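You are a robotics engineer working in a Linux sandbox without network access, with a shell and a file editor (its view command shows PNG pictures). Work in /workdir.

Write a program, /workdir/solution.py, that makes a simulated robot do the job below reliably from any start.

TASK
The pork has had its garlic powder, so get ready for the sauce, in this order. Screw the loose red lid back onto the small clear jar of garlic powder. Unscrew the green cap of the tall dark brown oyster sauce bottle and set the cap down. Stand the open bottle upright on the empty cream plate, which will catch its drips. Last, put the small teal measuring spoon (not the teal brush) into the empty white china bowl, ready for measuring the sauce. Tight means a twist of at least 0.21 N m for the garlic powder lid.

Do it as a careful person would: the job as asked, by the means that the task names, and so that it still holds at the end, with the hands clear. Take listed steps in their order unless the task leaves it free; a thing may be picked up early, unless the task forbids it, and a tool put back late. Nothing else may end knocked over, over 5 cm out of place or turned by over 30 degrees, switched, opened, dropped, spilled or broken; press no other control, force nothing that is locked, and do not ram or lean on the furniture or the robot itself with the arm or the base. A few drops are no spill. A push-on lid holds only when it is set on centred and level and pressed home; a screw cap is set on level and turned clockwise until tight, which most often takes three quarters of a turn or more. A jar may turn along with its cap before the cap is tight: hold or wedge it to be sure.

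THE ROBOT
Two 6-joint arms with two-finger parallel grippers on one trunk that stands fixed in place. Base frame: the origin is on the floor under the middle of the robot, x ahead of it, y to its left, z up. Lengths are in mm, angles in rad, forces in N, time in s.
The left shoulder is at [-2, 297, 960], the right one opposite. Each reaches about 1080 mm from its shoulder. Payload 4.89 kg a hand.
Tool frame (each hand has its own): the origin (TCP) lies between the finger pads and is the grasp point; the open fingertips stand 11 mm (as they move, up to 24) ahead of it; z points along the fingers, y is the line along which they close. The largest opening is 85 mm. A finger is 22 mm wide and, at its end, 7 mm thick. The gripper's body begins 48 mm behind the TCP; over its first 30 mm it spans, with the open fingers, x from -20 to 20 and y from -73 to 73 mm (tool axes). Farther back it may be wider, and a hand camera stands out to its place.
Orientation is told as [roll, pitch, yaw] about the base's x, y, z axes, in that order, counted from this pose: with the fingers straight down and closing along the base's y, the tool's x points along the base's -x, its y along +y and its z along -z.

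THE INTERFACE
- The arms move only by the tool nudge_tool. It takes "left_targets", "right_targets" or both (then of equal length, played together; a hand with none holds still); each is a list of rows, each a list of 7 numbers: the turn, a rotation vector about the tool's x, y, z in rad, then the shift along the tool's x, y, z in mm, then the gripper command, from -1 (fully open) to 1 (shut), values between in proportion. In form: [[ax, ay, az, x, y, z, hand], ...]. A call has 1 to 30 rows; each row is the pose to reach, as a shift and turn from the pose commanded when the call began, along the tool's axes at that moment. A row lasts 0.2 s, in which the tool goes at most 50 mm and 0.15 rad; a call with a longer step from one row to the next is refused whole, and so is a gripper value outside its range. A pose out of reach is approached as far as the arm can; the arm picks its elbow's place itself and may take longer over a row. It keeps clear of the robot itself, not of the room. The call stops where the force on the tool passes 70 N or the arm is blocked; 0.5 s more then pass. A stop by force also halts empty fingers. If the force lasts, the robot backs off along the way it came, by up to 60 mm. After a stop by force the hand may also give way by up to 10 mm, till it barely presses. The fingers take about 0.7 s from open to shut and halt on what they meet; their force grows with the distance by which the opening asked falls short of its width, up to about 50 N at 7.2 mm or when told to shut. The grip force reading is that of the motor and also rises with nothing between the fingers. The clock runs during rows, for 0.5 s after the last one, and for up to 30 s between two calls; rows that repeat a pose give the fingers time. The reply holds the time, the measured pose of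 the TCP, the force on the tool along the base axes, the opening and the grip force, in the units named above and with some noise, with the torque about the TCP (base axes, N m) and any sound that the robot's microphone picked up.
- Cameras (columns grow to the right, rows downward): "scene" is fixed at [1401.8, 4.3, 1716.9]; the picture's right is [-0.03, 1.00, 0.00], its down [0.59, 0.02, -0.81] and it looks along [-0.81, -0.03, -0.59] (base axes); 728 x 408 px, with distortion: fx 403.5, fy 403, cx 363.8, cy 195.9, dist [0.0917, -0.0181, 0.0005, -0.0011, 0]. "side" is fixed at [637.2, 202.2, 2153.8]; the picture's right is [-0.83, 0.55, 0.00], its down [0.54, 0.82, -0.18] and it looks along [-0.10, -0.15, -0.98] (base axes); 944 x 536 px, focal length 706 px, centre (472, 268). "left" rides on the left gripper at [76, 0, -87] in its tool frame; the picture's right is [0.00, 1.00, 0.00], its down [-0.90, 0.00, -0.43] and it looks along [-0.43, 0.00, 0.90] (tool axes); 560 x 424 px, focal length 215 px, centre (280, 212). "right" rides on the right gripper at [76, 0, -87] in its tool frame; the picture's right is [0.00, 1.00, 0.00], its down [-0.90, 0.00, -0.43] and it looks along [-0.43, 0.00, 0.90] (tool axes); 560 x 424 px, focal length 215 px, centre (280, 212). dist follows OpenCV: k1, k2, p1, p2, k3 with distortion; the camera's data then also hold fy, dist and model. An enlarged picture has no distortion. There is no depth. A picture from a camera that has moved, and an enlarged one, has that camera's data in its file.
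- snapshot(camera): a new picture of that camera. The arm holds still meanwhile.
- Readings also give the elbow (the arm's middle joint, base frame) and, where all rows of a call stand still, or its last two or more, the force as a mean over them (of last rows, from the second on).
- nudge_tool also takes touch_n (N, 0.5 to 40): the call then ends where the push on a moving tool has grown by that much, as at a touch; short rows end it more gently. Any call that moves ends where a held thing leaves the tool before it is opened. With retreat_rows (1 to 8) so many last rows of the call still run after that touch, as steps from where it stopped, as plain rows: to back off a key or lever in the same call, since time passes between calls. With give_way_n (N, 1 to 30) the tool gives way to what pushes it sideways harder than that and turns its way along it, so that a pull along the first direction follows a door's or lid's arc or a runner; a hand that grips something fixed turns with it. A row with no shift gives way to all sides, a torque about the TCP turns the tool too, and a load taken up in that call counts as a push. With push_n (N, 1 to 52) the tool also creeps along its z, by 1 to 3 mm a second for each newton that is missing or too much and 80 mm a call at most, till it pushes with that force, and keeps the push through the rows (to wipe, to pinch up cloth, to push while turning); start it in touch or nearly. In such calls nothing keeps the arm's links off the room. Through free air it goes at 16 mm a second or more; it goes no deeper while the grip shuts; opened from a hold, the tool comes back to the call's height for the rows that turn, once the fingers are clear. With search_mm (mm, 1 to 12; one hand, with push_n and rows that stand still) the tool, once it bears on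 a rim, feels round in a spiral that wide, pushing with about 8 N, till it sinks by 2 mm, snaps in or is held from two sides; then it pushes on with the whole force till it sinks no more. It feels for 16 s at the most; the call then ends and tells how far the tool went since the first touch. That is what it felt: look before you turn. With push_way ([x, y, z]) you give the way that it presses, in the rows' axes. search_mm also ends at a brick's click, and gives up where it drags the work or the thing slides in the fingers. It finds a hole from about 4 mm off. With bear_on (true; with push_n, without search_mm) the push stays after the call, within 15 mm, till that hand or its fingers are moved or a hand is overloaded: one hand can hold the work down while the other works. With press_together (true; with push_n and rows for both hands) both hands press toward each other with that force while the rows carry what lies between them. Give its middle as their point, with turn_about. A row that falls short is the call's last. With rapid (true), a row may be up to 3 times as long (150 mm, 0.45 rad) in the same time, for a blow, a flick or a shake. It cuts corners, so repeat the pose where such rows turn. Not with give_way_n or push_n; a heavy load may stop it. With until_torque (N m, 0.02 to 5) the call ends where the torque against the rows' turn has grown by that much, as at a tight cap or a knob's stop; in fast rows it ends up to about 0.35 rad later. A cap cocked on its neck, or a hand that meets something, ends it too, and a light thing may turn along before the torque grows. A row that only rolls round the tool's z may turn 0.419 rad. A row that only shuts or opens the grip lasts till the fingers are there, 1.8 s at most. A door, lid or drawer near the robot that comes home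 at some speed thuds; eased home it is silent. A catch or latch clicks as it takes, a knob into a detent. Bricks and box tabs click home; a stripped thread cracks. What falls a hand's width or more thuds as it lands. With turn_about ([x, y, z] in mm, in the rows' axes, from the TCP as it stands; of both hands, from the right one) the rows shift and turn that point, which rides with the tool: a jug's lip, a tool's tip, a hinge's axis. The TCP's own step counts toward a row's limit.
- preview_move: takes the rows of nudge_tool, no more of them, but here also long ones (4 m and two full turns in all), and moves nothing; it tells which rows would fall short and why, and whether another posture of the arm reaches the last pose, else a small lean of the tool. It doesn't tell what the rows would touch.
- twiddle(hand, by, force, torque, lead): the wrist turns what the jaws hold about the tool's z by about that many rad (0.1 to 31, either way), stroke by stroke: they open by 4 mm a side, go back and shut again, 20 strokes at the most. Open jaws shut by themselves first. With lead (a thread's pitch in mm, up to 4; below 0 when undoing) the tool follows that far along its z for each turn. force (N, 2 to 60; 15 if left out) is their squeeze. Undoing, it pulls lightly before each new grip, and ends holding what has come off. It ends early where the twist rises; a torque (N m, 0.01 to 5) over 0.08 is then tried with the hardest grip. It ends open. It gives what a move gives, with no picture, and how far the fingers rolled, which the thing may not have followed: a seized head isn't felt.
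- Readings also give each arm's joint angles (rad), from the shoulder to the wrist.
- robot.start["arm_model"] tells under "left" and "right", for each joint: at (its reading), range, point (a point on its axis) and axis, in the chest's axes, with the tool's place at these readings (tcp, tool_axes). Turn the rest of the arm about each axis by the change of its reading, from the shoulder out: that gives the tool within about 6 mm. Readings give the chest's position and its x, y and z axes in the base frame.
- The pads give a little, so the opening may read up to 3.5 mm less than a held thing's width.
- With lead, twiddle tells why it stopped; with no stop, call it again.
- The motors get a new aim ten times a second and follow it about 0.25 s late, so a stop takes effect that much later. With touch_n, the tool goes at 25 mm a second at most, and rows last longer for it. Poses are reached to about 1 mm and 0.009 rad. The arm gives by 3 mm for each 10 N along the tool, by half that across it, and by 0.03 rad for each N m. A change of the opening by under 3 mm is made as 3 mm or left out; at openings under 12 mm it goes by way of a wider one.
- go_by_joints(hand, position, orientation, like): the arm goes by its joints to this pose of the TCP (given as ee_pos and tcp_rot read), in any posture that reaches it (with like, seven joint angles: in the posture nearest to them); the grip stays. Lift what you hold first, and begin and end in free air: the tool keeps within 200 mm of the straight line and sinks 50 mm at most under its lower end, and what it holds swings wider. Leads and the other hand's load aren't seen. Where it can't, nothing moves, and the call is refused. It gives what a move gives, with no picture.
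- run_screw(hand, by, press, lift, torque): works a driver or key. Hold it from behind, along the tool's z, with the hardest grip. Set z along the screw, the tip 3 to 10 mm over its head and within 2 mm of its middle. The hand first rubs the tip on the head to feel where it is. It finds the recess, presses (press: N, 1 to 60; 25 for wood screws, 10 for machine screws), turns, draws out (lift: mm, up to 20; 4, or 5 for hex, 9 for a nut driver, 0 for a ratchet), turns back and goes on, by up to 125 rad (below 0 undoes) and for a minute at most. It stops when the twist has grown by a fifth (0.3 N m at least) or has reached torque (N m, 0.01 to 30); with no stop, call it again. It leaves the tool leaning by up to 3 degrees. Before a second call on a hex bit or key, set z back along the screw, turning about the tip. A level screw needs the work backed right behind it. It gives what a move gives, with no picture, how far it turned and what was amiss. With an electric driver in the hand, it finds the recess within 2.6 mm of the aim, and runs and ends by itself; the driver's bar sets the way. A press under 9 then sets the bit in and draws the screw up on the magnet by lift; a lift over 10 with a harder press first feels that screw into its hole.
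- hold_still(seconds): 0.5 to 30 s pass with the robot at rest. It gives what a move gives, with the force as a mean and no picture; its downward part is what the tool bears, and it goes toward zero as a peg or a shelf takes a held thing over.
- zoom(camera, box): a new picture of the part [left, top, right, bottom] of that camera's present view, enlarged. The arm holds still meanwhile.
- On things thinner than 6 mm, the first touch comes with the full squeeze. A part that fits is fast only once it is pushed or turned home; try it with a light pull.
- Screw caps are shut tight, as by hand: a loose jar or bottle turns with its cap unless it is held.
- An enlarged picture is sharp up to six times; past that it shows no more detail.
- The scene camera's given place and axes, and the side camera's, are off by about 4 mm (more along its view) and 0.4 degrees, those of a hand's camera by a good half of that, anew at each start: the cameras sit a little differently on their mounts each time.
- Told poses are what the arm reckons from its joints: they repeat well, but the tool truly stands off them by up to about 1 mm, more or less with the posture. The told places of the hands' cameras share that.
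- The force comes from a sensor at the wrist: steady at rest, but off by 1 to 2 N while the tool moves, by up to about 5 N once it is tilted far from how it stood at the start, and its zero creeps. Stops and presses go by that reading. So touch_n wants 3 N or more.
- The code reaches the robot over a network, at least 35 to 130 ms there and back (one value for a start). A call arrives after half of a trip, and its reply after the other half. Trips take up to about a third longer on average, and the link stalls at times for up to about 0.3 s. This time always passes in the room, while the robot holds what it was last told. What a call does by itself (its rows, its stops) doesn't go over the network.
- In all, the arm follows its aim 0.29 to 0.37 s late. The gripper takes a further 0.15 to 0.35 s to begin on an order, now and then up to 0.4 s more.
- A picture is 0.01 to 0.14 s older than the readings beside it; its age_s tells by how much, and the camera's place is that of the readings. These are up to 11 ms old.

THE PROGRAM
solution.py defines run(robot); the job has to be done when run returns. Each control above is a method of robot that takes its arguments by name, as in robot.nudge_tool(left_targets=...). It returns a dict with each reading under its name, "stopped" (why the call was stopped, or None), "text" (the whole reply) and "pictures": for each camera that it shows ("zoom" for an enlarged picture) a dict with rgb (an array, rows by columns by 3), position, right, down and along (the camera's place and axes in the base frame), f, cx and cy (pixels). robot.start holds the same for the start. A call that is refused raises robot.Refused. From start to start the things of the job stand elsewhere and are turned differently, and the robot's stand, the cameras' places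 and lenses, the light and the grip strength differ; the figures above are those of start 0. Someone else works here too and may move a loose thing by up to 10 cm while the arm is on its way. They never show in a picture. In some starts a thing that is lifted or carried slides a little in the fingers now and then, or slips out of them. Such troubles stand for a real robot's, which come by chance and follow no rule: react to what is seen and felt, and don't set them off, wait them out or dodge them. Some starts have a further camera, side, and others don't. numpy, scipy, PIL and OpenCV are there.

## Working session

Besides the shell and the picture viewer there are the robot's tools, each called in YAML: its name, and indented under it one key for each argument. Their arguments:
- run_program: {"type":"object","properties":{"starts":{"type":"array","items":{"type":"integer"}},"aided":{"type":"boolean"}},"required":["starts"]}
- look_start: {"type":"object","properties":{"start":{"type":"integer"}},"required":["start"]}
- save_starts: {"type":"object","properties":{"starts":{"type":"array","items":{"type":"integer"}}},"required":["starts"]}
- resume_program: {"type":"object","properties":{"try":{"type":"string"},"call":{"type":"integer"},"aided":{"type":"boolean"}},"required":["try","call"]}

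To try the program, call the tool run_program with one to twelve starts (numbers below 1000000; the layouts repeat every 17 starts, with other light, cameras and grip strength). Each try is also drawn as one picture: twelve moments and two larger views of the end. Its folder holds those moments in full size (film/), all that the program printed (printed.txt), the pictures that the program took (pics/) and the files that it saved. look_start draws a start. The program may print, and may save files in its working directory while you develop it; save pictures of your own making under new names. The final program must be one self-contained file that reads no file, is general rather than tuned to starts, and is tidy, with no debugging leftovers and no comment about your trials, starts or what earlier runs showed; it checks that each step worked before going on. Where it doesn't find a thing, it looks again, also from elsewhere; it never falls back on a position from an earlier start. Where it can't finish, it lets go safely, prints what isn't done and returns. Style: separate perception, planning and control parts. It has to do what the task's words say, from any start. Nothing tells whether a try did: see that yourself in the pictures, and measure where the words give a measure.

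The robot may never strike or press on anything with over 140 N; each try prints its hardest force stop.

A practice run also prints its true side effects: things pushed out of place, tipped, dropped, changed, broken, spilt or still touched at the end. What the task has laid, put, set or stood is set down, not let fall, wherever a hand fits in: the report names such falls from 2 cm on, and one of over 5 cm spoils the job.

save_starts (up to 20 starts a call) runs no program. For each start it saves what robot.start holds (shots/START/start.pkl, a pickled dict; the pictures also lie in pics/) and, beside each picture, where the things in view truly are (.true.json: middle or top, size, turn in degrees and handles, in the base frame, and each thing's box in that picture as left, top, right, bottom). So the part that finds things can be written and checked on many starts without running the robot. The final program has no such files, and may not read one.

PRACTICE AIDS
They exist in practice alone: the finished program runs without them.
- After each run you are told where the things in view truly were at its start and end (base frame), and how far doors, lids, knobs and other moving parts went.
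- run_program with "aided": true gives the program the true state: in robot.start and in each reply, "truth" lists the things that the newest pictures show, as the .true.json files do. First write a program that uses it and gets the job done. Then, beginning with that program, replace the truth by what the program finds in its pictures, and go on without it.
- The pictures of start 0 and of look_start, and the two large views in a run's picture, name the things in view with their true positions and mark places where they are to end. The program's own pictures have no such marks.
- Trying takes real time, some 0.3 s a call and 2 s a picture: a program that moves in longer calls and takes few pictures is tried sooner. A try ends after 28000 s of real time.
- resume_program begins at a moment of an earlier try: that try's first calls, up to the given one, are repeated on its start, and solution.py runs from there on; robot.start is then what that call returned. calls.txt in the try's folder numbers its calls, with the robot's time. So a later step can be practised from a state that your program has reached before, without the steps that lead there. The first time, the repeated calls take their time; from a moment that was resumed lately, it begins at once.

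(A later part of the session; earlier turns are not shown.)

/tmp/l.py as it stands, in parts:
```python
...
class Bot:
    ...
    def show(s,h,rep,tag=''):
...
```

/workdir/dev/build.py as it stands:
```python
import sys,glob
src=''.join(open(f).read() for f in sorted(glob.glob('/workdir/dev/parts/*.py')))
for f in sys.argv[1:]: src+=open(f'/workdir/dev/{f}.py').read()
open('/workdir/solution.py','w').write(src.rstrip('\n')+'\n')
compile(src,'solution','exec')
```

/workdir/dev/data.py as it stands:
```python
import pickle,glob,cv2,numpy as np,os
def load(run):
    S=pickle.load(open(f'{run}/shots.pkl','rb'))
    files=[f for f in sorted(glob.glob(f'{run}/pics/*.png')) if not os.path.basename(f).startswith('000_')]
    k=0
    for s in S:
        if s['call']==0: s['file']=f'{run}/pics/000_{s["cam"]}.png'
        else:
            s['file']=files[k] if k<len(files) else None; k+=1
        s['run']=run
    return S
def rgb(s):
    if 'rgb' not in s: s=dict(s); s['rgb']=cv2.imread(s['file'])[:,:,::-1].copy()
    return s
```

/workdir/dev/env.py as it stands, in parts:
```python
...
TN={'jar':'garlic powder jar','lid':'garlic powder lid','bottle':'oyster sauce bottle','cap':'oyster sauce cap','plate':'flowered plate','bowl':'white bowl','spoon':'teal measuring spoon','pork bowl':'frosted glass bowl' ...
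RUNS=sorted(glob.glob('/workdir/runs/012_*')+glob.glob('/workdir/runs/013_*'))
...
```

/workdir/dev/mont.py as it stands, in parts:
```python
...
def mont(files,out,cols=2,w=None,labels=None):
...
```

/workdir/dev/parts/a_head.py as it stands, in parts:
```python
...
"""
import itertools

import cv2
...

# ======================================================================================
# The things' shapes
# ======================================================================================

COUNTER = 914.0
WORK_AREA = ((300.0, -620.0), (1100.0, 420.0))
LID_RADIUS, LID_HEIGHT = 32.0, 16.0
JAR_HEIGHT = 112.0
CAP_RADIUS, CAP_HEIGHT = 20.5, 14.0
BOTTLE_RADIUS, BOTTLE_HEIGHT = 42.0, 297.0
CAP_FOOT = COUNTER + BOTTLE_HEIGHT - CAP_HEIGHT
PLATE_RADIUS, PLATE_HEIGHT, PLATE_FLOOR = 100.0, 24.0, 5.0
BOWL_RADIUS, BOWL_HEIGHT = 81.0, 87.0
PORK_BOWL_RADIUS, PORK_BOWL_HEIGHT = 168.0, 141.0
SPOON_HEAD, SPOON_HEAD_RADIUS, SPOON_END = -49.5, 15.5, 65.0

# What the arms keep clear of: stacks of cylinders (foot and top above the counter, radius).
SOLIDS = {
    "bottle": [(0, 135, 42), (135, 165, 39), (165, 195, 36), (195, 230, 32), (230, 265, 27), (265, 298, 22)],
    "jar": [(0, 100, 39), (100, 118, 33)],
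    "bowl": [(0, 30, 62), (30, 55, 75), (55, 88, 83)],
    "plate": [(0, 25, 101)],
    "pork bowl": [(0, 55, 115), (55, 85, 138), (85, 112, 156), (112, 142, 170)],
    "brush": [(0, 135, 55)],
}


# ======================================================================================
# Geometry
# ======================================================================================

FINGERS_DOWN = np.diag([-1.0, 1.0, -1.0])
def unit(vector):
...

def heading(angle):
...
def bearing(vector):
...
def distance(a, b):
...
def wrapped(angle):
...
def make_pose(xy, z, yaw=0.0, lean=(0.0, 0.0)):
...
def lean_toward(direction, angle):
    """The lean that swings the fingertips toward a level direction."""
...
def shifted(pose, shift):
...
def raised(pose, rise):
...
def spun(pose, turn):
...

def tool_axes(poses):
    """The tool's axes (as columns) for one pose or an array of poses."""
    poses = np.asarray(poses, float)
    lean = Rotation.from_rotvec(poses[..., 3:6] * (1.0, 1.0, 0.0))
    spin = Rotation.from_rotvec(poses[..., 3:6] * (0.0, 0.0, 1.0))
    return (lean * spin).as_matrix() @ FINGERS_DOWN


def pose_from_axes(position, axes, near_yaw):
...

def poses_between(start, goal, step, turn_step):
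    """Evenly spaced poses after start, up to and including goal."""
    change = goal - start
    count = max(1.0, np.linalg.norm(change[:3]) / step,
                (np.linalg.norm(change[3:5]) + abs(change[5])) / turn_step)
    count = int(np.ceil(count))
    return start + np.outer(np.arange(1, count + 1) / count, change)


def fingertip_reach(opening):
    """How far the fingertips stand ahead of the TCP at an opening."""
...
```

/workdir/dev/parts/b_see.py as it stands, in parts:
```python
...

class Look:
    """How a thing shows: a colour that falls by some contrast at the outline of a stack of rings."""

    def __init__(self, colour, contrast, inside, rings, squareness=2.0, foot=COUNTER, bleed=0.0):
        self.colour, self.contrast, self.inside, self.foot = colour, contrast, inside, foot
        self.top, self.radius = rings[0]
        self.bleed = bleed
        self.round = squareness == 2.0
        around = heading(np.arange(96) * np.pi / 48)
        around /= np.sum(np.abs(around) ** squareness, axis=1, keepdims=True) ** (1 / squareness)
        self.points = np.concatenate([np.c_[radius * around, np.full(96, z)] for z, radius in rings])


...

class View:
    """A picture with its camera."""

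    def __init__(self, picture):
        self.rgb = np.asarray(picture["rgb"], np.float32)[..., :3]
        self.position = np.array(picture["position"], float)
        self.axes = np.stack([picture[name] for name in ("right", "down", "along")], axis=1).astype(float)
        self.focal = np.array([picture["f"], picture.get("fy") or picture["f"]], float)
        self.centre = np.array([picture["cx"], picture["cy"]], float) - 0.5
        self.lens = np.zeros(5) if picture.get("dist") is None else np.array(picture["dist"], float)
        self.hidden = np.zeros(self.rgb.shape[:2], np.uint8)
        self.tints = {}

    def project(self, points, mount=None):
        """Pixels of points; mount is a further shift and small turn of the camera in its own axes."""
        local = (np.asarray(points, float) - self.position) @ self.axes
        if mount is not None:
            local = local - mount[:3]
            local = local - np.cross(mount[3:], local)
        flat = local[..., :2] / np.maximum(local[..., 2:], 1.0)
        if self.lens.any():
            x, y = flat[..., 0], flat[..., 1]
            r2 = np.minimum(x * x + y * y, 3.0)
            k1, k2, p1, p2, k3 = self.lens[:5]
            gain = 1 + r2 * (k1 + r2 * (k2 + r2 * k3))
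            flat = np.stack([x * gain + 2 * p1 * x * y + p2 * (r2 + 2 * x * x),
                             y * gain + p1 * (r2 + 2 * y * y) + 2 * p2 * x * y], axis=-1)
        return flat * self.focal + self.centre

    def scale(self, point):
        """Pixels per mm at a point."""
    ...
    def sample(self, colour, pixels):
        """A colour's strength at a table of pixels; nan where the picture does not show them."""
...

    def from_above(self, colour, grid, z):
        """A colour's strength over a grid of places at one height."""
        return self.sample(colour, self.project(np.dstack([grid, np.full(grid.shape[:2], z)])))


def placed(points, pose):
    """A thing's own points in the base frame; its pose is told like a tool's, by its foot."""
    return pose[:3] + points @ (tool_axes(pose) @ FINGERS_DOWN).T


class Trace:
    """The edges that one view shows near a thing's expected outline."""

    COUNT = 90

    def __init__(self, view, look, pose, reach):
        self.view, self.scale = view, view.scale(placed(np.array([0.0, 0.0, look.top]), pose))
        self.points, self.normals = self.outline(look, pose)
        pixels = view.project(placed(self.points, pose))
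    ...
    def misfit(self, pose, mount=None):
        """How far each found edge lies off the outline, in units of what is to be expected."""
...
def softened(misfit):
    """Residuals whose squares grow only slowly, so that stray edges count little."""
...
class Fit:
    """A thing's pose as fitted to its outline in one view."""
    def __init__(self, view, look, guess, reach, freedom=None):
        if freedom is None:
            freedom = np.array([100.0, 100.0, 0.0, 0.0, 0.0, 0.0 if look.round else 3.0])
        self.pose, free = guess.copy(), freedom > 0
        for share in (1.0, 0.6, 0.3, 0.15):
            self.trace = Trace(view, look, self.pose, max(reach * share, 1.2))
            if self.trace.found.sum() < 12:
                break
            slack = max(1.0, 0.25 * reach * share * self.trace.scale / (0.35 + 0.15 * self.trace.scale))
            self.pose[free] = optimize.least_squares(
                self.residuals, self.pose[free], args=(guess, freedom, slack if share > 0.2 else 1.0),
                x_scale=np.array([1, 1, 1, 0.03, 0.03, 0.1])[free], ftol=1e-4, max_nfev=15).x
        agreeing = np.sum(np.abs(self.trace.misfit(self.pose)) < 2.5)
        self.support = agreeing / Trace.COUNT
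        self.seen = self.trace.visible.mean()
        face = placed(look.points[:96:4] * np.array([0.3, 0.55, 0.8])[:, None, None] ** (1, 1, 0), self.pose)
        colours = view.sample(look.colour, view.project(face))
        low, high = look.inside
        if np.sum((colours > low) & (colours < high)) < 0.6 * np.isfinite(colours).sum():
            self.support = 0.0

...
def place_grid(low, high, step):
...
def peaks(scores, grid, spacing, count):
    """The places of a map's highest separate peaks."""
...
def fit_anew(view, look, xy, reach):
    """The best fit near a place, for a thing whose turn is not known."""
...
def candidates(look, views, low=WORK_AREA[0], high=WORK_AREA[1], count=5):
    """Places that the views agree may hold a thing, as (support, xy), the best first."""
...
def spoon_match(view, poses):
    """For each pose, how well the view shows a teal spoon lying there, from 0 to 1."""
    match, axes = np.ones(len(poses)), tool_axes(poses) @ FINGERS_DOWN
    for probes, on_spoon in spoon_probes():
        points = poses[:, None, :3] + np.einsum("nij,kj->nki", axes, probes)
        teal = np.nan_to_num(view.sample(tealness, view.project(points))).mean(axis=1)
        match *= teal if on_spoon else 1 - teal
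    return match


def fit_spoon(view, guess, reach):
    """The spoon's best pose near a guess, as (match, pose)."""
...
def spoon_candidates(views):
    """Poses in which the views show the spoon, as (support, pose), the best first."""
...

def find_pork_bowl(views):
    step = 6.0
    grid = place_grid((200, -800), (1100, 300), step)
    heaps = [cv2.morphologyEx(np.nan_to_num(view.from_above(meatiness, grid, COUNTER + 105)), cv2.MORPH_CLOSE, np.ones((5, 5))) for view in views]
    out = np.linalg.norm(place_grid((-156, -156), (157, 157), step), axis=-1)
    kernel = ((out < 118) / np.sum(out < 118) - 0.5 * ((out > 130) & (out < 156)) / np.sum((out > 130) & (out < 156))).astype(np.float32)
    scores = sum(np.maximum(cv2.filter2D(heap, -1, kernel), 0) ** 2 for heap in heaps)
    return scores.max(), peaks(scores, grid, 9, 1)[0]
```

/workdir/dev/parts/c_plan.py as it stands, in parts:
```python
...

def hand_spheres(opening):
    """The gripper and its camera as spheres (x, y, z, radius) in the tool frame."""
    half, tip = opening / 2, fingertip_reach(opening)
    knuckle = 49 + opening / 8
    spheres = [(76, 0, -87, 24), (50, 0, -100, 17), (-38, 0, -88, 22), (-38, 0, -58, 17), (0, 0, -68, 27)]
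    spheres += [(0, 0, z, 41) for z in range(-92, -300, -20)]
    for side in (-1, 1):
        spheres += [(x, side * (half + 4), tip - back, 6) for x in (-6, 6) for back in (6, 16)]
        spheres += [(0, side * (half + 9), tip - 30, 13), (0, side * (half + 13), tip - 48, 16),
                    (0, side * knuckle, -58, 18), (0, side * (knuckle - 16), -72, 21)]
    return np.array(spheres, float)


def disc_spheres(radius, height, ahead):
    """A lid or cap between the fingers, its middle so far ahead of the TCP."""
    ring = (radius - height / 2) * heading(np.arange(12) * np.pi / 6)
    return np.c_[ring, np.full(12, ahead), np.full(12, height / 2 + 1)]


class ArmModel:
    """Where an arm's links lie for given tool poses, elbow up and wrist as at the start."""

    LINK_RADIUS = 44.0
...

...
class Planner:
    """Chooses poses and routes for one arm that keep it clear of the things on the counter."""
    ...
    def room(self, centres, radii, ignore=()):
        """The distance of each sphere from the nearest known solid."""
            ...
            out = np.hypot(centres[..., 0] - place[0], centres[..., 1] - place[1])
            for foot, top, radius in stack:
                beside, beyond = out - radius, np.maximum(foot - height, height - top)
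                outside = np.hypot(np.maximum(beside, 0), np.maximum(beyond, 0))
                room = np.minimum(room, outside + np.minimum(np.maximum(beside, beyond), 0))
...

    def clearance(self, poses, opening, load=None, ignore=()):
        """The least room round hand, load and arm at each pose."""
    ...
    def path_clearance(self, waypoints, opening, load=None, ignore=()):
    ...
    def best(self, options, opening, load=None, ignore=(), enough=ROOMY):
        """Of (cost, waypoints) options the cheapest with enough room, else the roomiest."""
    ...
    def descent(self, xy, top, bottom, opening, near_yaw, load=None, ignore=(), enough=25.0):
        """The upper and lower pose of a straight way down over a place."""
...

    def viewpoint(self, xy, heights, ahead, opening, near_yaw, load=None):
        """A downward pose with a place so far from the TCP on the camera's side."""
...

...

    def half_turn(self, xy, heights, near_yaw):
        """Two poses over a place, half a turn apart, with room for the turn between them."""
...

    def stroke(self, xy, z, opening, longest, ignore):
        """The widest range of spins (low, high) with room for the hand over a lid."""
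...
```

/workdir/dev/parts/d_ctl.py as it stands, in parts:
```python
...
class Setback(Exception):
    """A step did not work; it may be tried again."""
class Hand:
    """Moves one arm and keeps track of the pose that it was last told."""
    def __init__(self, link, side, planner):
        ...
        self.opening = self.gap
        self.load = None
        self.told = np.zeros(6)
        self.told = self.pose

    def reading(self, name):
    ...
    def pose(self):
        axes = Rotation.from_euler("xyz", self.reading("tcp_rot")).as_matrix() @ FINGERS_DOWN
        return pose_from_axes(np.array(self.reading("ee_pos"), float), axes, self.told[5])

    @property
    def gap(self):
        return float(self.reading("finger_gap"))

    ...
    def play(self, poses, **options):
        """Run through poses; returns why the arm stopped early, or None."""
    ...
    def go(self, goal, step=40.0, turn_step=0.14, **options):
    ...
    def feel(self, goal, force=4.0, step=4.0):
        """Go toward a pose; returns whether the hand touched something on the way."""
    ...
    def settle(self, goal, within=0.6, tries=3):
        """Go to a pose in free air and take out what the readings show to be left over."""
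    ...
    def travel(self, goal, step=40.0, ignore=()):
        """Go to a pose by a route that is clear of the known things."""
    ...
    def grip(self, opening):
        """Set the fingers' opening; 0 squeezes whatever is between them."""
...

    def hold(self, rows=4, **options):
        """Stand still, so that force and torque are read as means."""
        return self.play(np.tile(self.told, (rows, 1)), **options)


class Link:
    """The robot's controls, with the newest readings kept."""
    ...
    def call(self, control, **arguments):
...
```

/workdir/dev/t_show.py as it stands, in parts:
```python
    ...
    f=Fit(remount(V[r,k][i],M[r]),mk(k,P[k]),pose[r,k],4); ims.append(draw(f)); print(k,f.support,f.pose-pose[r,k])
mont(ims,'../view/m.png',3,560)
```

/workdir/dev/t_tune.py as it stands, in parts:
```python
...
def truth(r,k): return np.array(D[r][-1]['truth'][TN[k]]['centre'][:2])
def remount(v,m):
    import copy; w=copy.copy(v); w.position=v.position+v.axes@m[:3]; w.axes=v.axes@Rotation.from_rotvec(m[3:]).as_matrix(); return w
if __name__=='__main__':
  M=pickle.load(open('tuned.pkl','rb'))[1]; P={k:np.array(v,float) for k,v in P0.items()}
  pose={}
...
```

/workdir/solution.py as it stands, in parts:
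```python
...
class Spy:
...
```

```bash
cd /workdir/dev; python3 - <<'E'
p='parts/b_see.py'; s=open(p).read()
s=s.replace("match *= teal if on_spoon else 1 - teal","match *= teal if on_spoon else (1 - teal) ** 2")
a=s.index('def find_pork_bowl')
s=s[:a]+'''def find_pork_bowl(views):
    """The big bowl's place: roughly from the heap in it, then from its faint rim."""
    step = 6.0
    grid = place_grid(np.subtract(WORK_AREA[0], 170), WORK_AREA[1], step)
    out = np.linalg.norm(place_grid((-156, -156), (157, 157), step), axis=-1)
    heap, around = out < 118, (out > 130) & (out < 156)
    kernel = (heap / heap.sum() - 0.5 * around / around.sum()).astype(np.float32)
    scores = 0.0
    for view in views:
        meat = np.nan_to_num(view.from_above(meatiness, grid, COUNTER + 105))
        meat = cv2.morphologyEx(meat, cv2.MORPH_CLOSE, np.ones((5, 5)))
        scores += np.maximum(cv2.filter2D(meat, -1, kernel), 0) ** 2
    if scores.max() < 0.15:
        return None
    xy = peaks(scores, grid, 9, 1)[0]
    rim = Look(whiteness, 12, (0, 256), [(PORK_BOWL_HEIGHT, PORK_BOWL_RADIUS)])
    fits = [Fit(view, rim, make_pose(xy, COUNTER), 20.0) for view in views]
    weights = [1e-3] + [(fit.support > 0.4) * (fit.support * fit.trace.scale) ** 2 for fit in fits]
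    return np.average([xy] + [fit.pose[:2] for fit in fits], axis=0, weights=weights)


def find_brush(views):
    """Where the views agree that something teal stands up from the counter."""
    grid = place_grid(np.subtract(WORK_AREA[0], 60), WORK_AREA[1], 3.0)
    scores = 0.0
    for height in (70, 90, 110):
        votes = sum(ndimage.maximum_filter(np.nan_to_num(view.from_above(tealness, grid, COUNTER + height)), 5) > 0.9
                    for view in views)
        scores += ndimage.maximum_filter(np.maximum(votes - 1.0, 0), 9)
    found = peaks(ndimage.gaussian_filter(scores, 2.0), grid, 25, 3)
    return [(scores[tuple(np.round((p-grid[0,0])/3).astype(int))],p) for p in found]

'''
open(p,'w').write(s)
E
cat > t_sp.py <<'E'
from env import *
for r in RUNS:
    S=load(r); T=S[-1]['truth']
    V=[View(rgb(s)) for s in S if (s['tag'] in('survey','park')) or (s['tag']=='start' and s['cam'] in('left','right'))]
    t=time.time(); sp=T[TN['spoon']]; tr=np.array(sp['centre'][:2])
    def f(s,p): return f'{s:.2f}@{distance(p,tr):.0f},{np.degrees(wrapped(p[5]-np.radians(sp["yaw"]))):.0f}'
    c=spoon_candidates(V); t1=time.time()-t
    W=[View(rgb(s)) for s in S if s['tag']=='spoon_wide']; c2=spoon_candidates(W)
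    pb=find_pork_bowl(V); pt=np.array(T[TN['pork bowl']]['centre'][:2]); cup=np.array(T['white bowl']['centre'][:2])+(100,-465)
    print(r[-2:],*[f(*x) for x in c[:2]],'| wide',*[f(*x) for x in c2[:2]],'| pork',pb-pt,'brush',*[f'{s}{p-cup}' for s,p in find_brush(V)],'+w',*[f'{s}{p-cup}' for s,p in find_brush(V+W)])
E
python3 t_sp.py; python3 - <<'E'
import sys; sys.path.insert(0,'/workdir/dev')
from env import *
T={}
for r in RUNS:
    t=load(r)[-1]['truth']; b=np.array(t['white bowl']['centre'])*[1,1,0]
    for k,v in t.items(): T[k]=((np.array(v['centre'])-b).tolist(),v.get('size'))
for k in T: print(k,T[k])
E
```

```text
17 1.20@7,-1 0.33@297,8 | wide 0.89@3,0 0.22@4,-178 | pork [1.86 3.3 ] brush 5.0[-28.  -9.] 3.0[-502.  327.] 3.0[-403.  348.] +w 8.0[-28.  -6.] 3.0[-502.  327.] 3.0[-403.  348.]
18 1.33@1,-1 0.55@218,6 | wide 1.00@2,-0 0.22@5,177 | pork [-0.91  5.7 ] brush 6.0[-26.  -4.] 6.0[-371.  389.] 3.0[-482.  338.] +w 6.0[-26.  -4.] 6.0[-371.  389.] 5.0[-116.  329.]
19 0.51@1,-0 0.37@432,-74 | wide 1.00@3,-1 0.19@4,-180 | pork [-0.5  -0.85] brush 4.0[-142.  271.] 4.0[-46. -14.] 2.0[-499.  400.] +w 7.0[-31. -23.] 4.0[-142.  271.] 2.0[-499.  400.]
20 1.00@5,-0 0.28@445,131 | wide 1.00@2,-1 0.21@3,179 | pork [1.8  5.57] brush 2.0[-46. -22.] 2.0[-109.  242.] 1.0[-487.  326.] +w 5.0[-40. -19.] 2.0[-109.  242.] 1.0[-43. 236.]
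21 1.17@4,0 0.53@458,-88 | wide 0.66@2,-0 0.09@1,-178 | pork [ 4.11 -0.42] brush 5.0[-29. -25.] 3.0[-485.  335.] 3.0[-410.  350.] +w 8.0[-29. -25.] 3.0[-485.  335.] 3.0[-410.  350.]
22 1.64@6,-1 0.29@401,46 | wide 1.00@1,-1 0.22@1,177 | pork [-1.9  -0.89] brush 5.0[-35. -19.] 3.0[-98. 194.] 3.0[-149.  236.] +w 8.0[-35. -19.] 6.0[-101.  188.] 2.0[-191.  314.]
23 0.89@3,0 0.27@395,94 | wide 0.32@3,1 0.19@308,-167 | pork [ 1.79 -0.46] brush 5.0[-52.   0.] 2.0[-214.  315.] 2.0[-535.  387.] +w 8.0[-34.  -9.] 2.0[-214.  315.] 2.0[-535.  387.]
24 0.68@5,-0 0.18@11,-178 | wide 0.97@2,-0 0.27@6,-176 | pork [-1.64 -2.68] brush 1.0[-87. 197.] +w 4.0[-84. 188.] 2.0[-42. -31.]
25 0.64@4,-1 0.42@309,114 | wide 0.53@4,1 0.24@4,-180 | pork [-1.72  3.3 ] brush 5.0[-406.  353.] 5.0[-31. -13.] 4.0[-298.  368.] +w 8.0[-31. -13.] 5.0[-406.  353.] 4.0[-298.  368.]
garlic powder jar ([-285.0, -25.0, 970.0], [66.0, 66.0, 112.0])
oyster sauce bottle ([-329.0, 93.0, 1061.0], [84.0, 84.0, 294.0])
flowered plate ([-75.0, 220.0, 926.0], [200.0, 200.0, 24.0])
teal measuring spoon ([-16.0, -348.0, 917.0], [130.0, 31.0, 14.0])
white bowl ([0.0, 0.0, 957.0], [164.0, 160.0, 87.0])
oyster sauce cap ([-329.0, 93.0, 1204.0], [41.0, 41.0, 14.0])
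frosted glass bowl ([-201.0, -340.0, 992.0], [338.0, 333.0, 125.0])
garlic powder lid ([-165.0, -20.0, 922.0], [64.0, 64.0, 16.0])
cutting board ([-259.0, -332.0, 922.0], [442.0, 300.0, 17.0])
egg roll ([205.0, -123.0, 932.0], [110.0, 32.0, 28.0])
steel tray ([205.0, -30.0, 923.0], [300.0, 220.0, 18.0])
kitchen scale ([175.0, 310.0, 923.0], [170.0, 220.0, 18.0])
egg roll wrapper ([220.0, -316.0, 918.0], None)
teal pastry brush ([84.0, -471.0, 976.0], [82.0, 28.0, 118.0])
brush cup ([100.0, -465.0, 952.0], [72.0, 70.0, 75.0])
carrot piece ([-122.0, -509.0, 933.0], [20.0, 9.0, 7.0])
cornstarch lid ([228.0, -605.0, 1062.0], [156.0, 155.0, 14.0])
big fluted bowl ([-36.0, -657.0, 968.0], [302.0, 297.0, 107.0])
```

```bash
cd /workdir/dev; python3 - <<'E'
p='parts/c_plan.py'; s=open(p).read()
a=s.index('def hand_spheres'); b=s.index('def disc_spheres'); hs=s[a:b]; s=s[:a]+s[b:]; open(p,'w').write(s)
p='parts/a_head.py'; s=open(p).read(); s=s.rstrip('\n')+'\n\n\n'+hs.rstrip('\n')+'\n\n'; open(p,'w').write(s)
p='parts/b_see.py'; s=open(p).read()
s=s.replace('''    def from_above(''','''    def hide_fingers(self, pose, opening):
        """Leave out the part of a hand camera's picture that its own gripper covers."""
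        spheres = hand_spheres(opening)
        spheres = spheres[(spheres[:, 2] > -75) & (spheres[:, 0] < 40)]
        centres = pose[:3] + spheres[:, :3] @ tool_axes(pose).T
        for pixel, centre, radius in zip(self.project(centres), centres, spheres[:, 3]):
            cv2.circle(self.hidden, tuple(int(value) for value in pixel), int(radius * self.scale(centre)), 1, -1)

    def from_above(''')
a=s.index('def find_brush')
s=s[:a]+'''def find_brush(views):
    """Where the views agree that something teal stands up from the counter."""
    grid = place_grid(np.subtract(WORK_AREA[0], 60), WORK_AREA[1], 3.0)
    scores = 0.0
    for height in (70, 90, 110):
        votes = 0.0
        for view in views:
            teal = view.from_above(tealness, grid, COUNTER + height)
            near = ndimage.maximum_filter(np.nan_to_num(teal), 5) > 0.9
            votes += 1.0 * near - 0.6 * (np.isfinite(teal) & ~near)
        scores += ndimage.maximum_filter(np.maximum(votes - 1.0, 0), 9)
    found = peaks(ndimage.gaussian_filter(scores, 2.0), grid, 25, 3)
    return [(scores[tuple(np.round((p-grid[0,0])/3).astype(int))].round(1),p) for p in found]

'''
open(p,'w').write(s)
s=open('env.py').read()
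s+='''
def view(s):
    v=View(rgb(s))
    if s['src'] in('left','right'):
        R=s['readings']; h=s['src']
        v.hide_fingers(pose_from_axes(np.array(R[h+'_ee_pos']),Rotation.from_euler('xyz',R[h+'_tcp_rot']).as_matrix()@FINGERS_DOWN,0),R[h+'_finger_gap'])
    return v
'''
open('env.py','w').write(s)
for f in('t_sp.py','t_coarse.py'):
    s=open(f).read().replace('View(rgb(s))','view(s)'); open(f,'w').write(s)
E
python3 t_sp.py | cut -d'|' -f3; python3 - <<'E'
import sys; sys.path.insert(0,'/workdir/dev')
from env import *
v=view([s for s in load(RUNS[0]) if s['tag']=='spoon_wide'][0]); im=v.rgb[...,::-1].astype(np.uint8).copy(); im[v.hidden>0,2]=160; cv2.imwrite('/workdir/view/m.png',im)
E
```

```text
 pork [1.98 3.21] brush 1.4[-34. -30.] 1.0[-469.  -51.] 1.0[-469.  -48.] +w 4.2[-31. -33.] 1.0[-469.  -51.] 1.0[-469.  -48.]
 pork [-1.47  5.43] brush 6.0[-26.  -4.] 2.4[-371.  389.] 1.2[-452.  -25.] +w 6.0[-26.  -4.] 2.4[-371.  389.] 1.6[-116.  329.]
 pork [-0.49 -0.88] brush 2.0[-40. -29.] 1.4[-124.  262.] +w 4.4[-37. -35.] 0.8[-124.  262.]
 pork [1.85 5.53] brush 0.8[-46. -22.] +w 2.8[-40. -28.]
 pork [ 4.14 -0.42] brush 4.4[-32. -22.] +w 7.4[-29. -25.]
 pork [-2.17 -1.23] brush 4.4[-35. -25.] +w 7.4[-35. -25.] 1.6[-95. 182.]
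 pork [ 1.83 -0.46] brush 1.8[-52.   0.] +w 3.8[-52.  -3.]
 pork [-1.51 -2.77] brush +w 0.8[-84. 188.] 0.8[-42. -31.]
 pork [-1.74  3.26] brush 3.2[-28. -10.] 1.6[-406.  353.] 1.4[-289.  368.] +w 6.2[-31. -13.] 1.6[-406.  353.] 1.4[-289.  368.]
```

View /workdir/view/m.png

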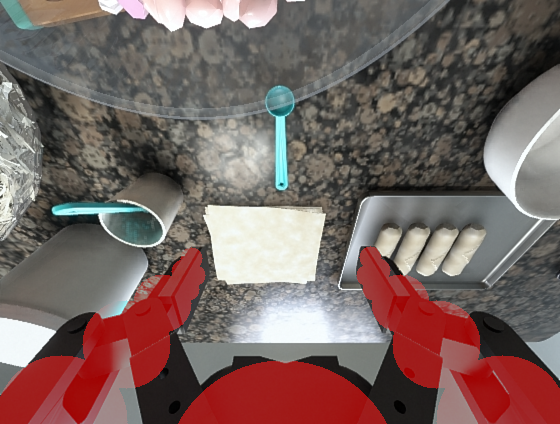

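```bash
cd /workdir/dev; cat > t_cal.py <<'E'
from env import *
P,M,pose=pickle.load(open('tuned.pkl','rb'))
def cal(groups,bleed):
    def res(x):
        m=x[:6]*[3,3,3,.004,.004,.004]; out=[x[:7]]
        for i,g in enumerate(groups):
            p=g[-1].pose.copy(); p[[0,1,5]]+=x[7+3*i:10+3*i]*[1,1,.02]; out.append(x[7+3*i:10+3*i]*[.01,.01,.1])
            for f in g: out.append(0.35*softened((f.trace.misfit(p,m)-(bleed*x[6]/(0.35+0.15*f.trace.scale) if f.name=='lid' else 0))/S_))
        return np.concatenate(out)
    global S_
    x=np.zeros(7+3*len(groups))
    for S_ in (15,2): x=optimize.least_squares(res,x).x
    return x[:6]*[3,3,3,.004,.004,.004],x[6]*bleed,[g[-1].pose[:2]+x[7+3*i:9+3*i] for i,g in enumerate(groups)]
for r in RUNS:
    S=load(r); T=S[-1]['truth']
    def F(k,tags):
        o=[]
        for s in S:
            if s['tag'] in tags and s['src']=='right':
                v=view(s); f=fit_anew(v,LOOKS[k],np.array(T[TN[k]]['centre'][:2]),10)
                f=Fit(v,LOOKS[k],f.pose,3,np.array([100,100,6,0,0,0 if k=='lid' else 1.])); f.pose[2]=914; f.name=k; o.append(f)
        return o
    L=F('lid',['lid_high','lid_a','lid_b']); J=F('jar',['jar_near'])
    out=[]
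    for g,b in(([L],0),([L],.7),([L,J],.7)):
        m,bl,ps=cal(g,b); out.append(f'{m[:3]-M[r][:3]} b{bl:.1f} {ps[0]-pose[r,"lid"][:2]}')
    print(r[-2:],*out,'jar',ps[1]-pose[r,'jar'][:2],[round(f.support,2) for f in L+J])
E
python3 t_cal.py
```

```text
17 [-0.16 -0.38  0.26] b-0.0 [-0.01 -0.03] [-0.16 -0.38  0.34] b-0.1 [-0.01 -0.03] [-0.16 -0.37  0.24] b-0.1 [-0.02 -0.03] jar [-0.05 -0.14] [np.float64(0.87), np.float64(0.98), np.float64(0.87), np.float64(1.0)]
18 [-0.09  0.17  0.02] b-0.0 [ 0.01 -0.12] [-0.09  0.15 -0.72] b0.4 [ 0.   -0.12] [-0.07  0.11 -0.15] b0.2 [ 0.02 -0.11] jar [ 0.11 -0.09] [np.float64(0.94), np.float64(0.94), np.float64(0.91), np.float64(0.93)]
19 [-0.19  0.06 -0.3 ] b0.0 [-0.02 -0.04] [-0.19  0.04 -0.64] b0.2 [-0.03 -0.04] [-0.2   0.02 -0.2 ] b0.0 [-0.02 -0.03] jar [-0.11 -0.03] [np.float64(0.91), np.float64(0.99), np.float64(0.9), np.float64(0.99)]
20 [-0.41  0.31  0.92] b0.0 [-0.04 -0.  ] [-0.41  0.31  0.83] b0.1 [-0.04 -0.  ] [-0.42  0.31  0.45] b0.2 [-0.05 -0.01] jar [ 0.21 -0.29] [np.float64(0.91), np.float64(0.97), np.float64(0.9), np.float64(1.0)]
21 [-0.59  0.06 -0.35] b-0.0 [ 0.03 -0.02] [-0.58  0.02 -0.92] b0.4 [ 0.02 -0.02] [-0.57 -0.02 -0.54] b0.2 [ 0.04 -0.01] jar [-0.18 -0.29] [np.float64(0.92), np.float64(0.94), np.float64(0.89), np.float64(1.0)]
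22 [0.39 0.29 0.09] b0.0 [-0.01 -0.09] [ 0.39  0.29 -0.16] b0.2 [-0.01 -0.09] [0.4  0.24 0.33] b-0.0 [ 0.01 -0.08] jar [0.29 0.37] [np.float64(0.88), np.float64(0.97), np.float64(0.89), np.float64(1.0)]
23 [-0.11 -0.49  0.16] b0.0 [0.02 0.  ] [-0.11 -0.49  0.19] b-0.0 [0.02 0.  ] [-0.1  -0.41 -0.27] b0.1 [0.01 0.  ] jar [-0.12  0.29] [np.float64(0.96), np.float64(0.99), np.float64(0.89), np.float64(1.0)]
24 [0.58 0.18 0.76] b0.0 [-0.07 -0.06] [0.58 0.18 0.91] b-0.2 [-0.07 -0.06] [0.58 0.21 0.51] b-0.0 [-0.08 -0.07] jar [0.09 0.27] [np.float64(0.83), np.float64(0.98), np.float64(0.87), np.float64(1.0)]
25 [ 0.    0.21 -0.03] b-0.0 [-0.09  0.11] [ 0.    0.19 -0.43] b0.2 [-0.1   0.11] [0.01 0.16 0.04] b0.1 [-0.08  0.12] jar [0.03 0.14] [np.float64(0.89), np.float64(0.97), np.float64(0.91), np.float64(1.0)]
```

```bash
cd /workdir/dev
cat > t_band.py <<'E'
from env import *
P,M,pose=pickle.load(open('tuned.pkl','rb'))
zs=np.arange(930,1200,3.); rs=np.arange(18,46,1.5); acc=np.zeros((len(zs),len(rs))); n=np.zeros_like(acc)
for r in RUNS:
    S=load(r); T=S[-1]['truth']; c=np.array(T[TN['cap']]['centre'][:2])
    for s in S:
        if s['tag'] in('survey','park','cap_far','jar_scene','lid_wide'):
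            v=view(s); a=bearing(v.position[:2]-c)
            for da in(-1.1,-.6,0,.6,1.1):
                pts=np.concatenate([np.broadcast_to(c+rs[None,:,None]*heading(a+da),(len(zs),len(rs),2)),np.broadcast_to(zs[:,None,None],(len(zs),len(rs),1))],2)
                g=v.sample(greenness,v.project(pts,M[r] if s['src']=='right' else None)); acc+=np.nan_to_num(g)>15; n+=np.isfinite(g)
q=acc/np.maximum(n,1)
for z,row in zip(zs,q):
    if row.max()>0.5: print(z,rs[row.argmax()],row.max().round(2), [float(x) for x in rs[row>row.max()-.04][[0,-1]]])
E
python3 t_band.py
```

```text
1131.0 18.0 0.5 [18.0, 18.0]
1134.0 18.0 0.62 [18.0, 18.0]
1137.0 18.0 0.77 [18.0, 18.0]
1140.0 18.0 0.85 [18.0, 19.5]
1143.0 18.0 0.89 [18.0, 21.0]
1146.0 19.5 0.88 [19.5, 22.5]
1149.0 21.0 0.84 [21.0, 24.0]
1152.0 24.0 0.83 [22.5, 24.0]
1155.0 25.5 0.75 [24.0, 27.0]
1158.0 25.5 0.69 [25.5, 27.0]
1161.0 27.0 0.62 [27.0, 27.0]
1197.0 18.0 0.71 [18.0, 18.0]
```

```bash
cd /workdir/dev; ls ../runs/008_start0/pics | tr '\n' ' '; python3 - <<'E'
from env import *
ims=[]
for f in sorted(glob.glob('../runs/008_start0/pics/*left.json'))[1:3]:
    p=json.load(open(f)); p['rgb']=cv2.imread(f[:-4]+'png')[...,::-1]; v=View(p); c=np.array([469.,41.]); a=bearing(v.position[:2]-c)
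    im=cv2.resize(np.ascontiguousarray(p['rgb'][...,::-1]),None,fx=1.5,fy=1.5)
    for z in range(940,1215,10):
        r=[t[2] for t in SOLIDS['bottle'] if t[0]<=z-914<t[1]][0]-2
        for da in(-1.35,0,1.35):
            u=v.project(np.r_[c+r*heading(a+da),z])*1.5; cv2.circle(im,(int(u[0]),int(u[1])),2,(0,0,255),-1)
        if z%20==0: cv2.putText(im,str(z),(int(u[0])+4,int(u[1])),0,0.4,(0,255,255),1)
    ims.append(im)
mont(ims,'../view/m.png',2)
E
```

```text
000_left.json 000_left.png 000_right.json 000_right.png 000_scene.json 000_scene.png 000_side.json 000_side.png 005_left.json 005_left.png 006_zoom.json 006_zoom.png 007_zoom.json 007_zoom.png 010_left.json 010_left.png 013_right.json 013_right.png 014_zoom.json 014_zoom.png 020_zoom.json 020_zoom.png 024_scene.json 024_scene.png 031_scene.json 031_scene.png 032_zoom.json 032_zoom.png 
```

View /workdir/view/m.png

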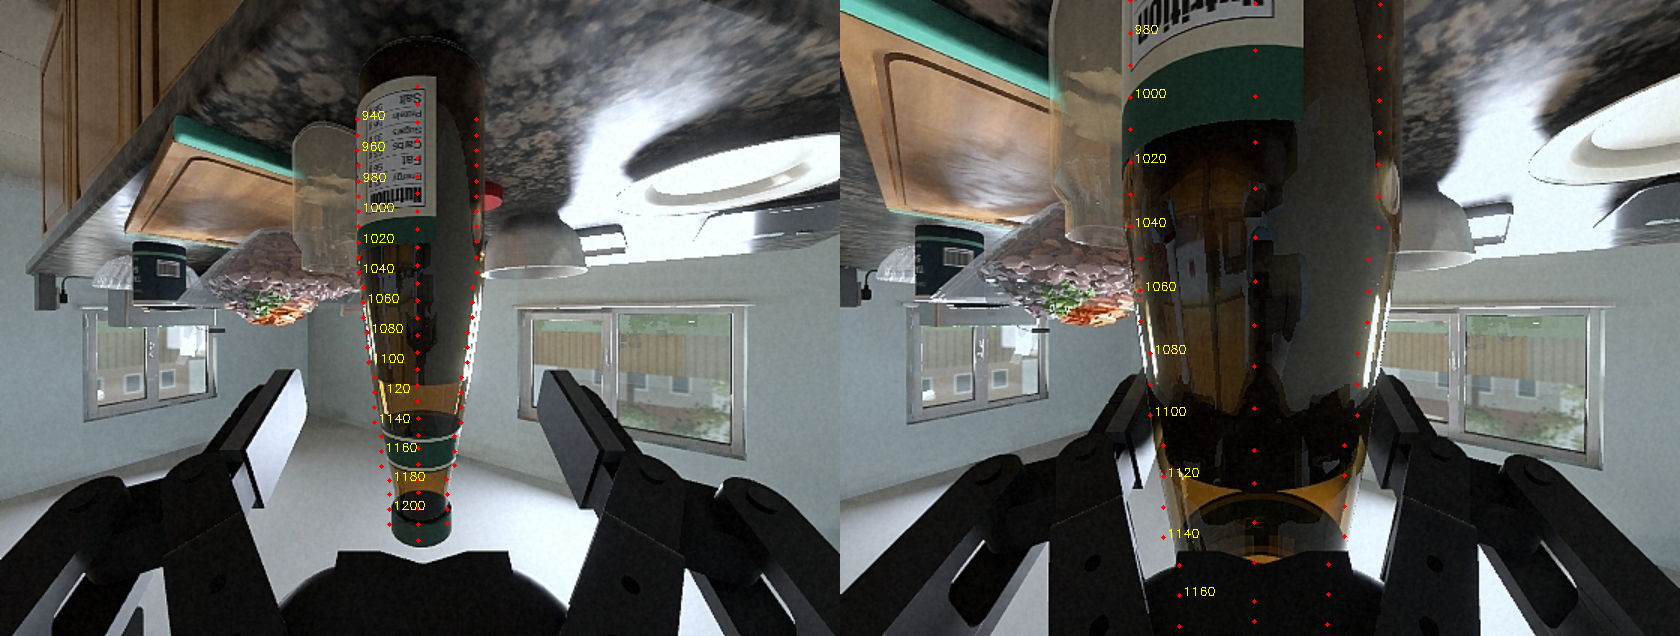

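```bash
cd /workdir/dev; python3 - <<'E'
p='parts/a_head.py'; s=open(p).read()
a=s.index('COUNTER = 914.0'); b=s.index('# ======================================================================================\n# Geometry')
s=s[:a]+'''COUNTER = 914.0
WORK_AREA = ((300.0, -620.0), (1100.0, 420.0))
LID_RADIUS, LID_HEIGHT = 32.0, 16.0
JAR_RIM = COUNTER + 112.0
LID_HOME = JAR_RIM - 13.0
CAP_RADIUS, CAP_HEIGHT = 20.5, 14.0
CAP_FOOT = COUNTER + 283.0
BAND_RADIUS, BAND_LEVEL = 24.5, 237.0
PLATE_RIM, PLATE_FLOOR = 24.0, 5.0
BOWL_RIM, BOWL_FLOOR = 87.0, 10.0
PORK_BOWL_RADIUS, PORK_BOWL_HEIGHT = 168.0, 141.0
SPOON_HEAD, SPOON_HEAD_RADIUS, SPOON_END = -49.5, 15.5, 65.0

# What the arms keep clear of: stacks of rings (foot and top above the counter, outer and inner radius).
SOLIDS = {
    "bottle": [(0, 135, 42, 0), (135, 165, 39, 0), (165, 195, 36, 0), (195, 230, 32, 0), (230, 265, 27, 0),
               (265, 298, 22, 0)],
    "jar": [(0, 100, 39, 0), (100, 118, 33, 0)],
    "bowl": [(0, 30, 68, 40), (30, 60, 76, 61), (60, 88, 83, 70)],
    "plate": [(0, 25, 101, 0)],
    "pork bowl": [(0, 55, 115, 0), (55, 85, 138, 0), (85, 112, 156, 0), (112, 142, 170, 0)],
    "brush": [(0, 78, 82, 0), (78, 130, 45, 0)],
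}


'''+s[b:]
s=s.replace("import itertools\n","import copy\nimport itertools\n")
s=s.replace('''def poses_between(''','''def placed(points, pose):
    """A thing's own points in the base frame; its pose is told like a tool's, by its foot."""
    return pose[:3] + points @ (tool_axes(pose) @ FINGERS_DOWN).T


def poses_between(''')
s=s.rstrip('\n')+'''


class Hold:
    """How a thing lies in the hand: its foot and its axes in the tool frame."""

    def __init__(self, tool, thing):
        axes = tool_axes(tool)
        self.foot = (thing[:3] - tool[:3]) @ axes
        self.axes = axes.T @ tool_axes(thing) @ FINGERS_DOWN

    def thing(self, tool):
        """The thing's pose at a pose of the tool."""
        axes = tool_axes(tool)
        return pose_from_axes(tool[:3] + axes @ self.foot, axes @ self.axes @ FINGERS_DOWN, 0.0)

    def tool(self, thing, near_yaw):
        """The tool's pose that gives the thing a pose."""
        axes = tool_axes(thing) @ FINGERS_DOWN @ self.axes.T
        return pose_from_axes(thing[:3] - axes @ self.foot, axes, near_yaw)

    def level(self, xy, z, yaw):
        """The tool's pose, at a spin of its own, that has the thing level with its foot at a place."""
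        pose = make_pose(xy, z, yaw)
        pose[3:5] = np.cross(tool_axes(pose) @ self.axes[:, 2], (0.0, 0.0, 1.0))[:2]
        return shifted(pose, -tool_axes(pose) @ self.foot)

    def spheres(self, own):
        """The thing's own spheres (x, y, z, radius) in the tool frame."""
        return np.c_[self.foot + own[:, :3] @ self.axes.T, own[:, 3]]

'''
open(p,'w').write(s)

p='parts/b_see.py'; s=open(p).read()
a=s.index('def placed('); b=s.index('class Trace'); s=s[:a]+s[b:]
a=s.index('class Look:'); b=s.index('class View')
s=s[:a]+'''def gaudiness(rgb):
    return rgb.max(axis=-1) - rgb.min(axis=-1)


class Look:
    """How a thing shows: a colour that falls by some contrast at the outline of a stack of rings.

    rings are (height, radius), the plainest first; inside is the colour's range within the outline;
    bleed is how many pixels the colour spreads past it; usual is the share of it that mostly shows.
    """

    def __init__(self, colour, contrast, inside, rings, squareness=2.0, foot=COUNTER, bleed=0.0, usual=0.9):
        self.colour, self.contrast, self.inside = colour, contrast, inside
        self.foot, self.bleed, self.usual = foot, bleed, usual
        self.top, self.radius = rings[0]
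        self.round = squareness == 2.0
        around = heading(np.arange(96) * np.pi / 48)
        around /= np.sum(np.abs(around) ** squareness, axis=1, keepdims=True) ** (1 / squareness)
        self.points = np.concatenate([np.c_[radius * around, np.full(96, z)] for z, radius in rings])


def lid_look(foot):
    return Look(redness, 35, (80, 256), [(16, 30.8), (14.8, 32.1), (0, 32.1)], foot=foot, bleed=1.1)


def cap_look(foot):
    return Look(greenness, 15, (12, 75), [(14, 19.9), (13.2, 20.4), (0.3, 20.4)], foot=foot)


def first_looks():
    """The things as they are at the start; the shut bottle is known by its cap."""
    return {
        "lid": lid_look(COUNTER),
        "bottle": cap_look(CAP_FOOT),
        "jar": Look(whiteness, 40, (50, 256), [(83.4, 33.0), (112, 26.0), (3, 33.0)], squareness=3.17),
        "plate": Look(whiteness, 45, (110, 256), [(20, 100.3), (0, 60.0)]),
        "bowl": Look(whiteness, 35, (90, 256), [(87, 81.8), (60, 75.3), (30, 68.2), (0, 42.0)], usual=0.7),
    }


'''+s[b:]
s=s.replace('''    """A picture with its camera."""

    def __init__(self, picture):
''','''    """A picture with its camera; mount is a shift and small turn that corrects the camera's place."""

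    def __init__(self, picture, mount=None):
        self.mount = np.zeros(6) if mount is None else mount
''')
s=s.replace('''        """Pixels of points; mount is a further shift and small turn of the camera in its own axes."""
        local = (np.asarray(points, float) - self.position) @ self.axes
        if mount is not None:
            local = local - mount[:3]
            local = local - np.cross(mount[3:], local)
''','''        mount = self.mount if mount is None else mount
        local = (np.asarray(points, float) - self.position) @ self.axes - mount[:3]
        local = local - np.cross(mount[3:], local)
''')
s=s.replace("self.support = agreeing / Trace.COUNT","self.support = agreeing / Trace.COUNT / look.usual")
s=s.replace("        self.seen = self.trace.visible.mean()\n","")
s=s.replace("(0, 256), [(PORK_BOWL_HEIGHT, PORK_BOWL_RADIUS)])","(-1, 256), [(PORK_BOWL_HEIGHT, PORK_BOWL_RADIUS)], usual=1.0)")
s=s.replace('''        teal = np.nan_to_num(view.sample(tealness, view.project(points))).mean(axis=1)
        match *= teal if on_spoon else (1 - teal) ** 2
''','''        teal = view.sample(tealness, view.project(points))
        teal = np.nan_to_num(teal, nan=0.4 if on_spoon else 0.1).mean(axis=1)
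        match *= teal if on_spoon else (1 - teal) ** 2
''')
s=s.replace("def find_brush(views):","def find_brush(views, spoon):")
a=s.index("    found = peaks(ndimage.gaussian_filter(scores, 2.0)")
s=s[:a]+'''    scores *= (scores > 0.7) & (np.linalg.norm(grid - spoon[:2], axis=-1) > 100)
    return next(iter(peaks(ndimage.gaussian_filter(scores, 2.0), grid, 25, 1)), None)


def find_band(views, near, foot, reach=130.0):
    """An upright bottle's place, by the green band round its neck; None if it does not show."""
    grid = place_grid(near - reach, near + reach, 2.0)
    scores = 0.0
    for view in views:
        facing = np.arctan2(*np.moveaxis(view.position[:2] - grid, -1, 0)[::-1])

        def green(rise, radius, turns):
            level = np.full(facing.shape, foot + BAND_LEVEL + rise)
            points = [np.dstack([grid + radius * heading(facing + turn), level]) for turn in turns]
            return np.mean([np.abs(view.sample(greenness, view.project(row)) - 55) < 43 for row in points], axis=0)

        turns = np.linspace(-1.1, 1.1, 7)
        scores += (green(0, BAND_RADIUS, turns) * (1 - green(-22, 29, turns)) * (1 - green(24, 21, turns[2:5]))
                   * (1 - green(0, BAND_RADIUS + 9, (-1.6, 1.6)))) ** 2
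    scores = ndimage.gaussian_filter(scores, 1.5)
    return peaks(scores, grid, 9, 1)[0] if scores.max() > 0.3 else None


def teal_area(view, xy, z, inner, outer):
    """How many square mm of teal show in a level ring round a place."""
    grid = place_grid(xy - outer, xy + outer, 2.0)
    out = np.linalg.norm(grid - xy, axis=-1)
    return 4.0 * np.sum((view.from_above(tealness, grid, z) > 0.7) & (out >= inner) & (out <= outer))


def is_bare(view, xy, radius):
    """Whether a view shows nothing coloured on the counter round a place."""
    colours = view.from_above(gaudiness, place_grid(xy - radius, xy + radius, 3.0), COUNTER)
    return np.mean(colours < 75) > 0.97


def calibrate(series, mount):
    """The camera mount that makes each series of fits of one thing agree, and the things' poses."""
    spread = np.array([3.0, 3.0, 3.0, 0.004, 0.004, 0.004])

    def poses(values):
        changes = values[6:].reshape(-1, 3)
        return [fits[-1].pose + (x, y, 0, 0, 0, 0.02 * turn) for fits, (x, y, turn) in zip(series, changes)]

    def residuals(values, slack):
        misfits = [0.35 * softened(fit.trace.misfit(pose, values[:6] * spread) / slack)
                   for fits, pose in zip(series, poses(values)) for fit in fits]
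        return np.concatenate([values[:6], 0.02 * values[6:], *misfits])

    values = np.r_[mount / spread, np.zeros(3 * len(series))]
    for slack in (15.0, 2.0):
        values = optimize.least_squares(residuals, values, args=(slack,)).x
    return values[:6] * spread, poses(values)


class Sight:
    """Takes pictures and keeps the things' places up to date."""

    SURE = 0.6

    def __init__(self, link):
        self.link, self.looks, self.places = link, first_looks(), {}
        self.mount, self.series = np.zeros(6), []
        pictures = link.readings["pictures"]
        self.fixed = [camera for camera in ("scene", "side") if camera in pictures]
        self.overviews = [self.view(camera, pictures[camera]) for camera in ("left", "right") if camera in pictures]
        self.first_view, self.first_pose = self.take("right"), link.pose("right")

    def view(self, camera, picture):
        view = View(picture, self.mount if camera == "right" else None)
        if camera in ("left", "right"):
            view.hide_fingers(self.link.pose(camera), self.link.gap(camera))
        return view

    def take(self, camera):
        return self.view(camera, self.link.call("snapshot", camera=camera)["pictures"][camera])

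    def take_all(self):
        return [self.take(camera) for camera in ["right"] + self.fixed]

    def close_up(self, point, radius):
        """An enlarged view of the right camera round a point, or its whole view."""
        pose, lens = self.link.pose("right"), copy.copy(self.first_view)
        turn = tool_axes(pose) @ tool_axes(self.first_pose).T
        lens.position, lens.axes = pose[:3] + turn @ (lens.position - self.first_pose[:3]), turn @ lens.axes
        size = np.array(lens.hidden.shape[::-1], float)
        half = max(radius * lens.scale(point), size[1] / 12) * size / size[1]
        if half[1] > 0.4 * size[1]:
            return self.take("right")
        middle = np.clip(lens.project(point), half, size - half)
        box = [int(value) for value in np.r_[middle - half, middle + half]]
        return self.view("right", self.link.call("zoom", camera="right", box=box)["pictures"]["zoom"])

    def find(self, name, views, near=None):
        """Note where the views show a thing, if they do, anywhere or near a place."""
        area = WORK_AREA if near is None else (near - 130, near + 130)
        found = candidates(self.looks[name], views, *area, count=5 if near is None else 2)
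        if not found or found[0][0] < self.SURE:
            return False
        if near is None or distance(found[0][1], near) > 12:
            self.places[name] = found[0][1]
        return True

    def watch(self):
        """Take new pictures and follow whatever has been moved."""
        views = self.take_all()
        for name in self.looks:
            self.find(name, views, self.places.get(name))
        return views

    def measure(self, name, calibrating=False):
        """A thing's pose from an enlarged view of its known place; None if it is not there."""
        look, xy = self.looks[name], self.places[name]
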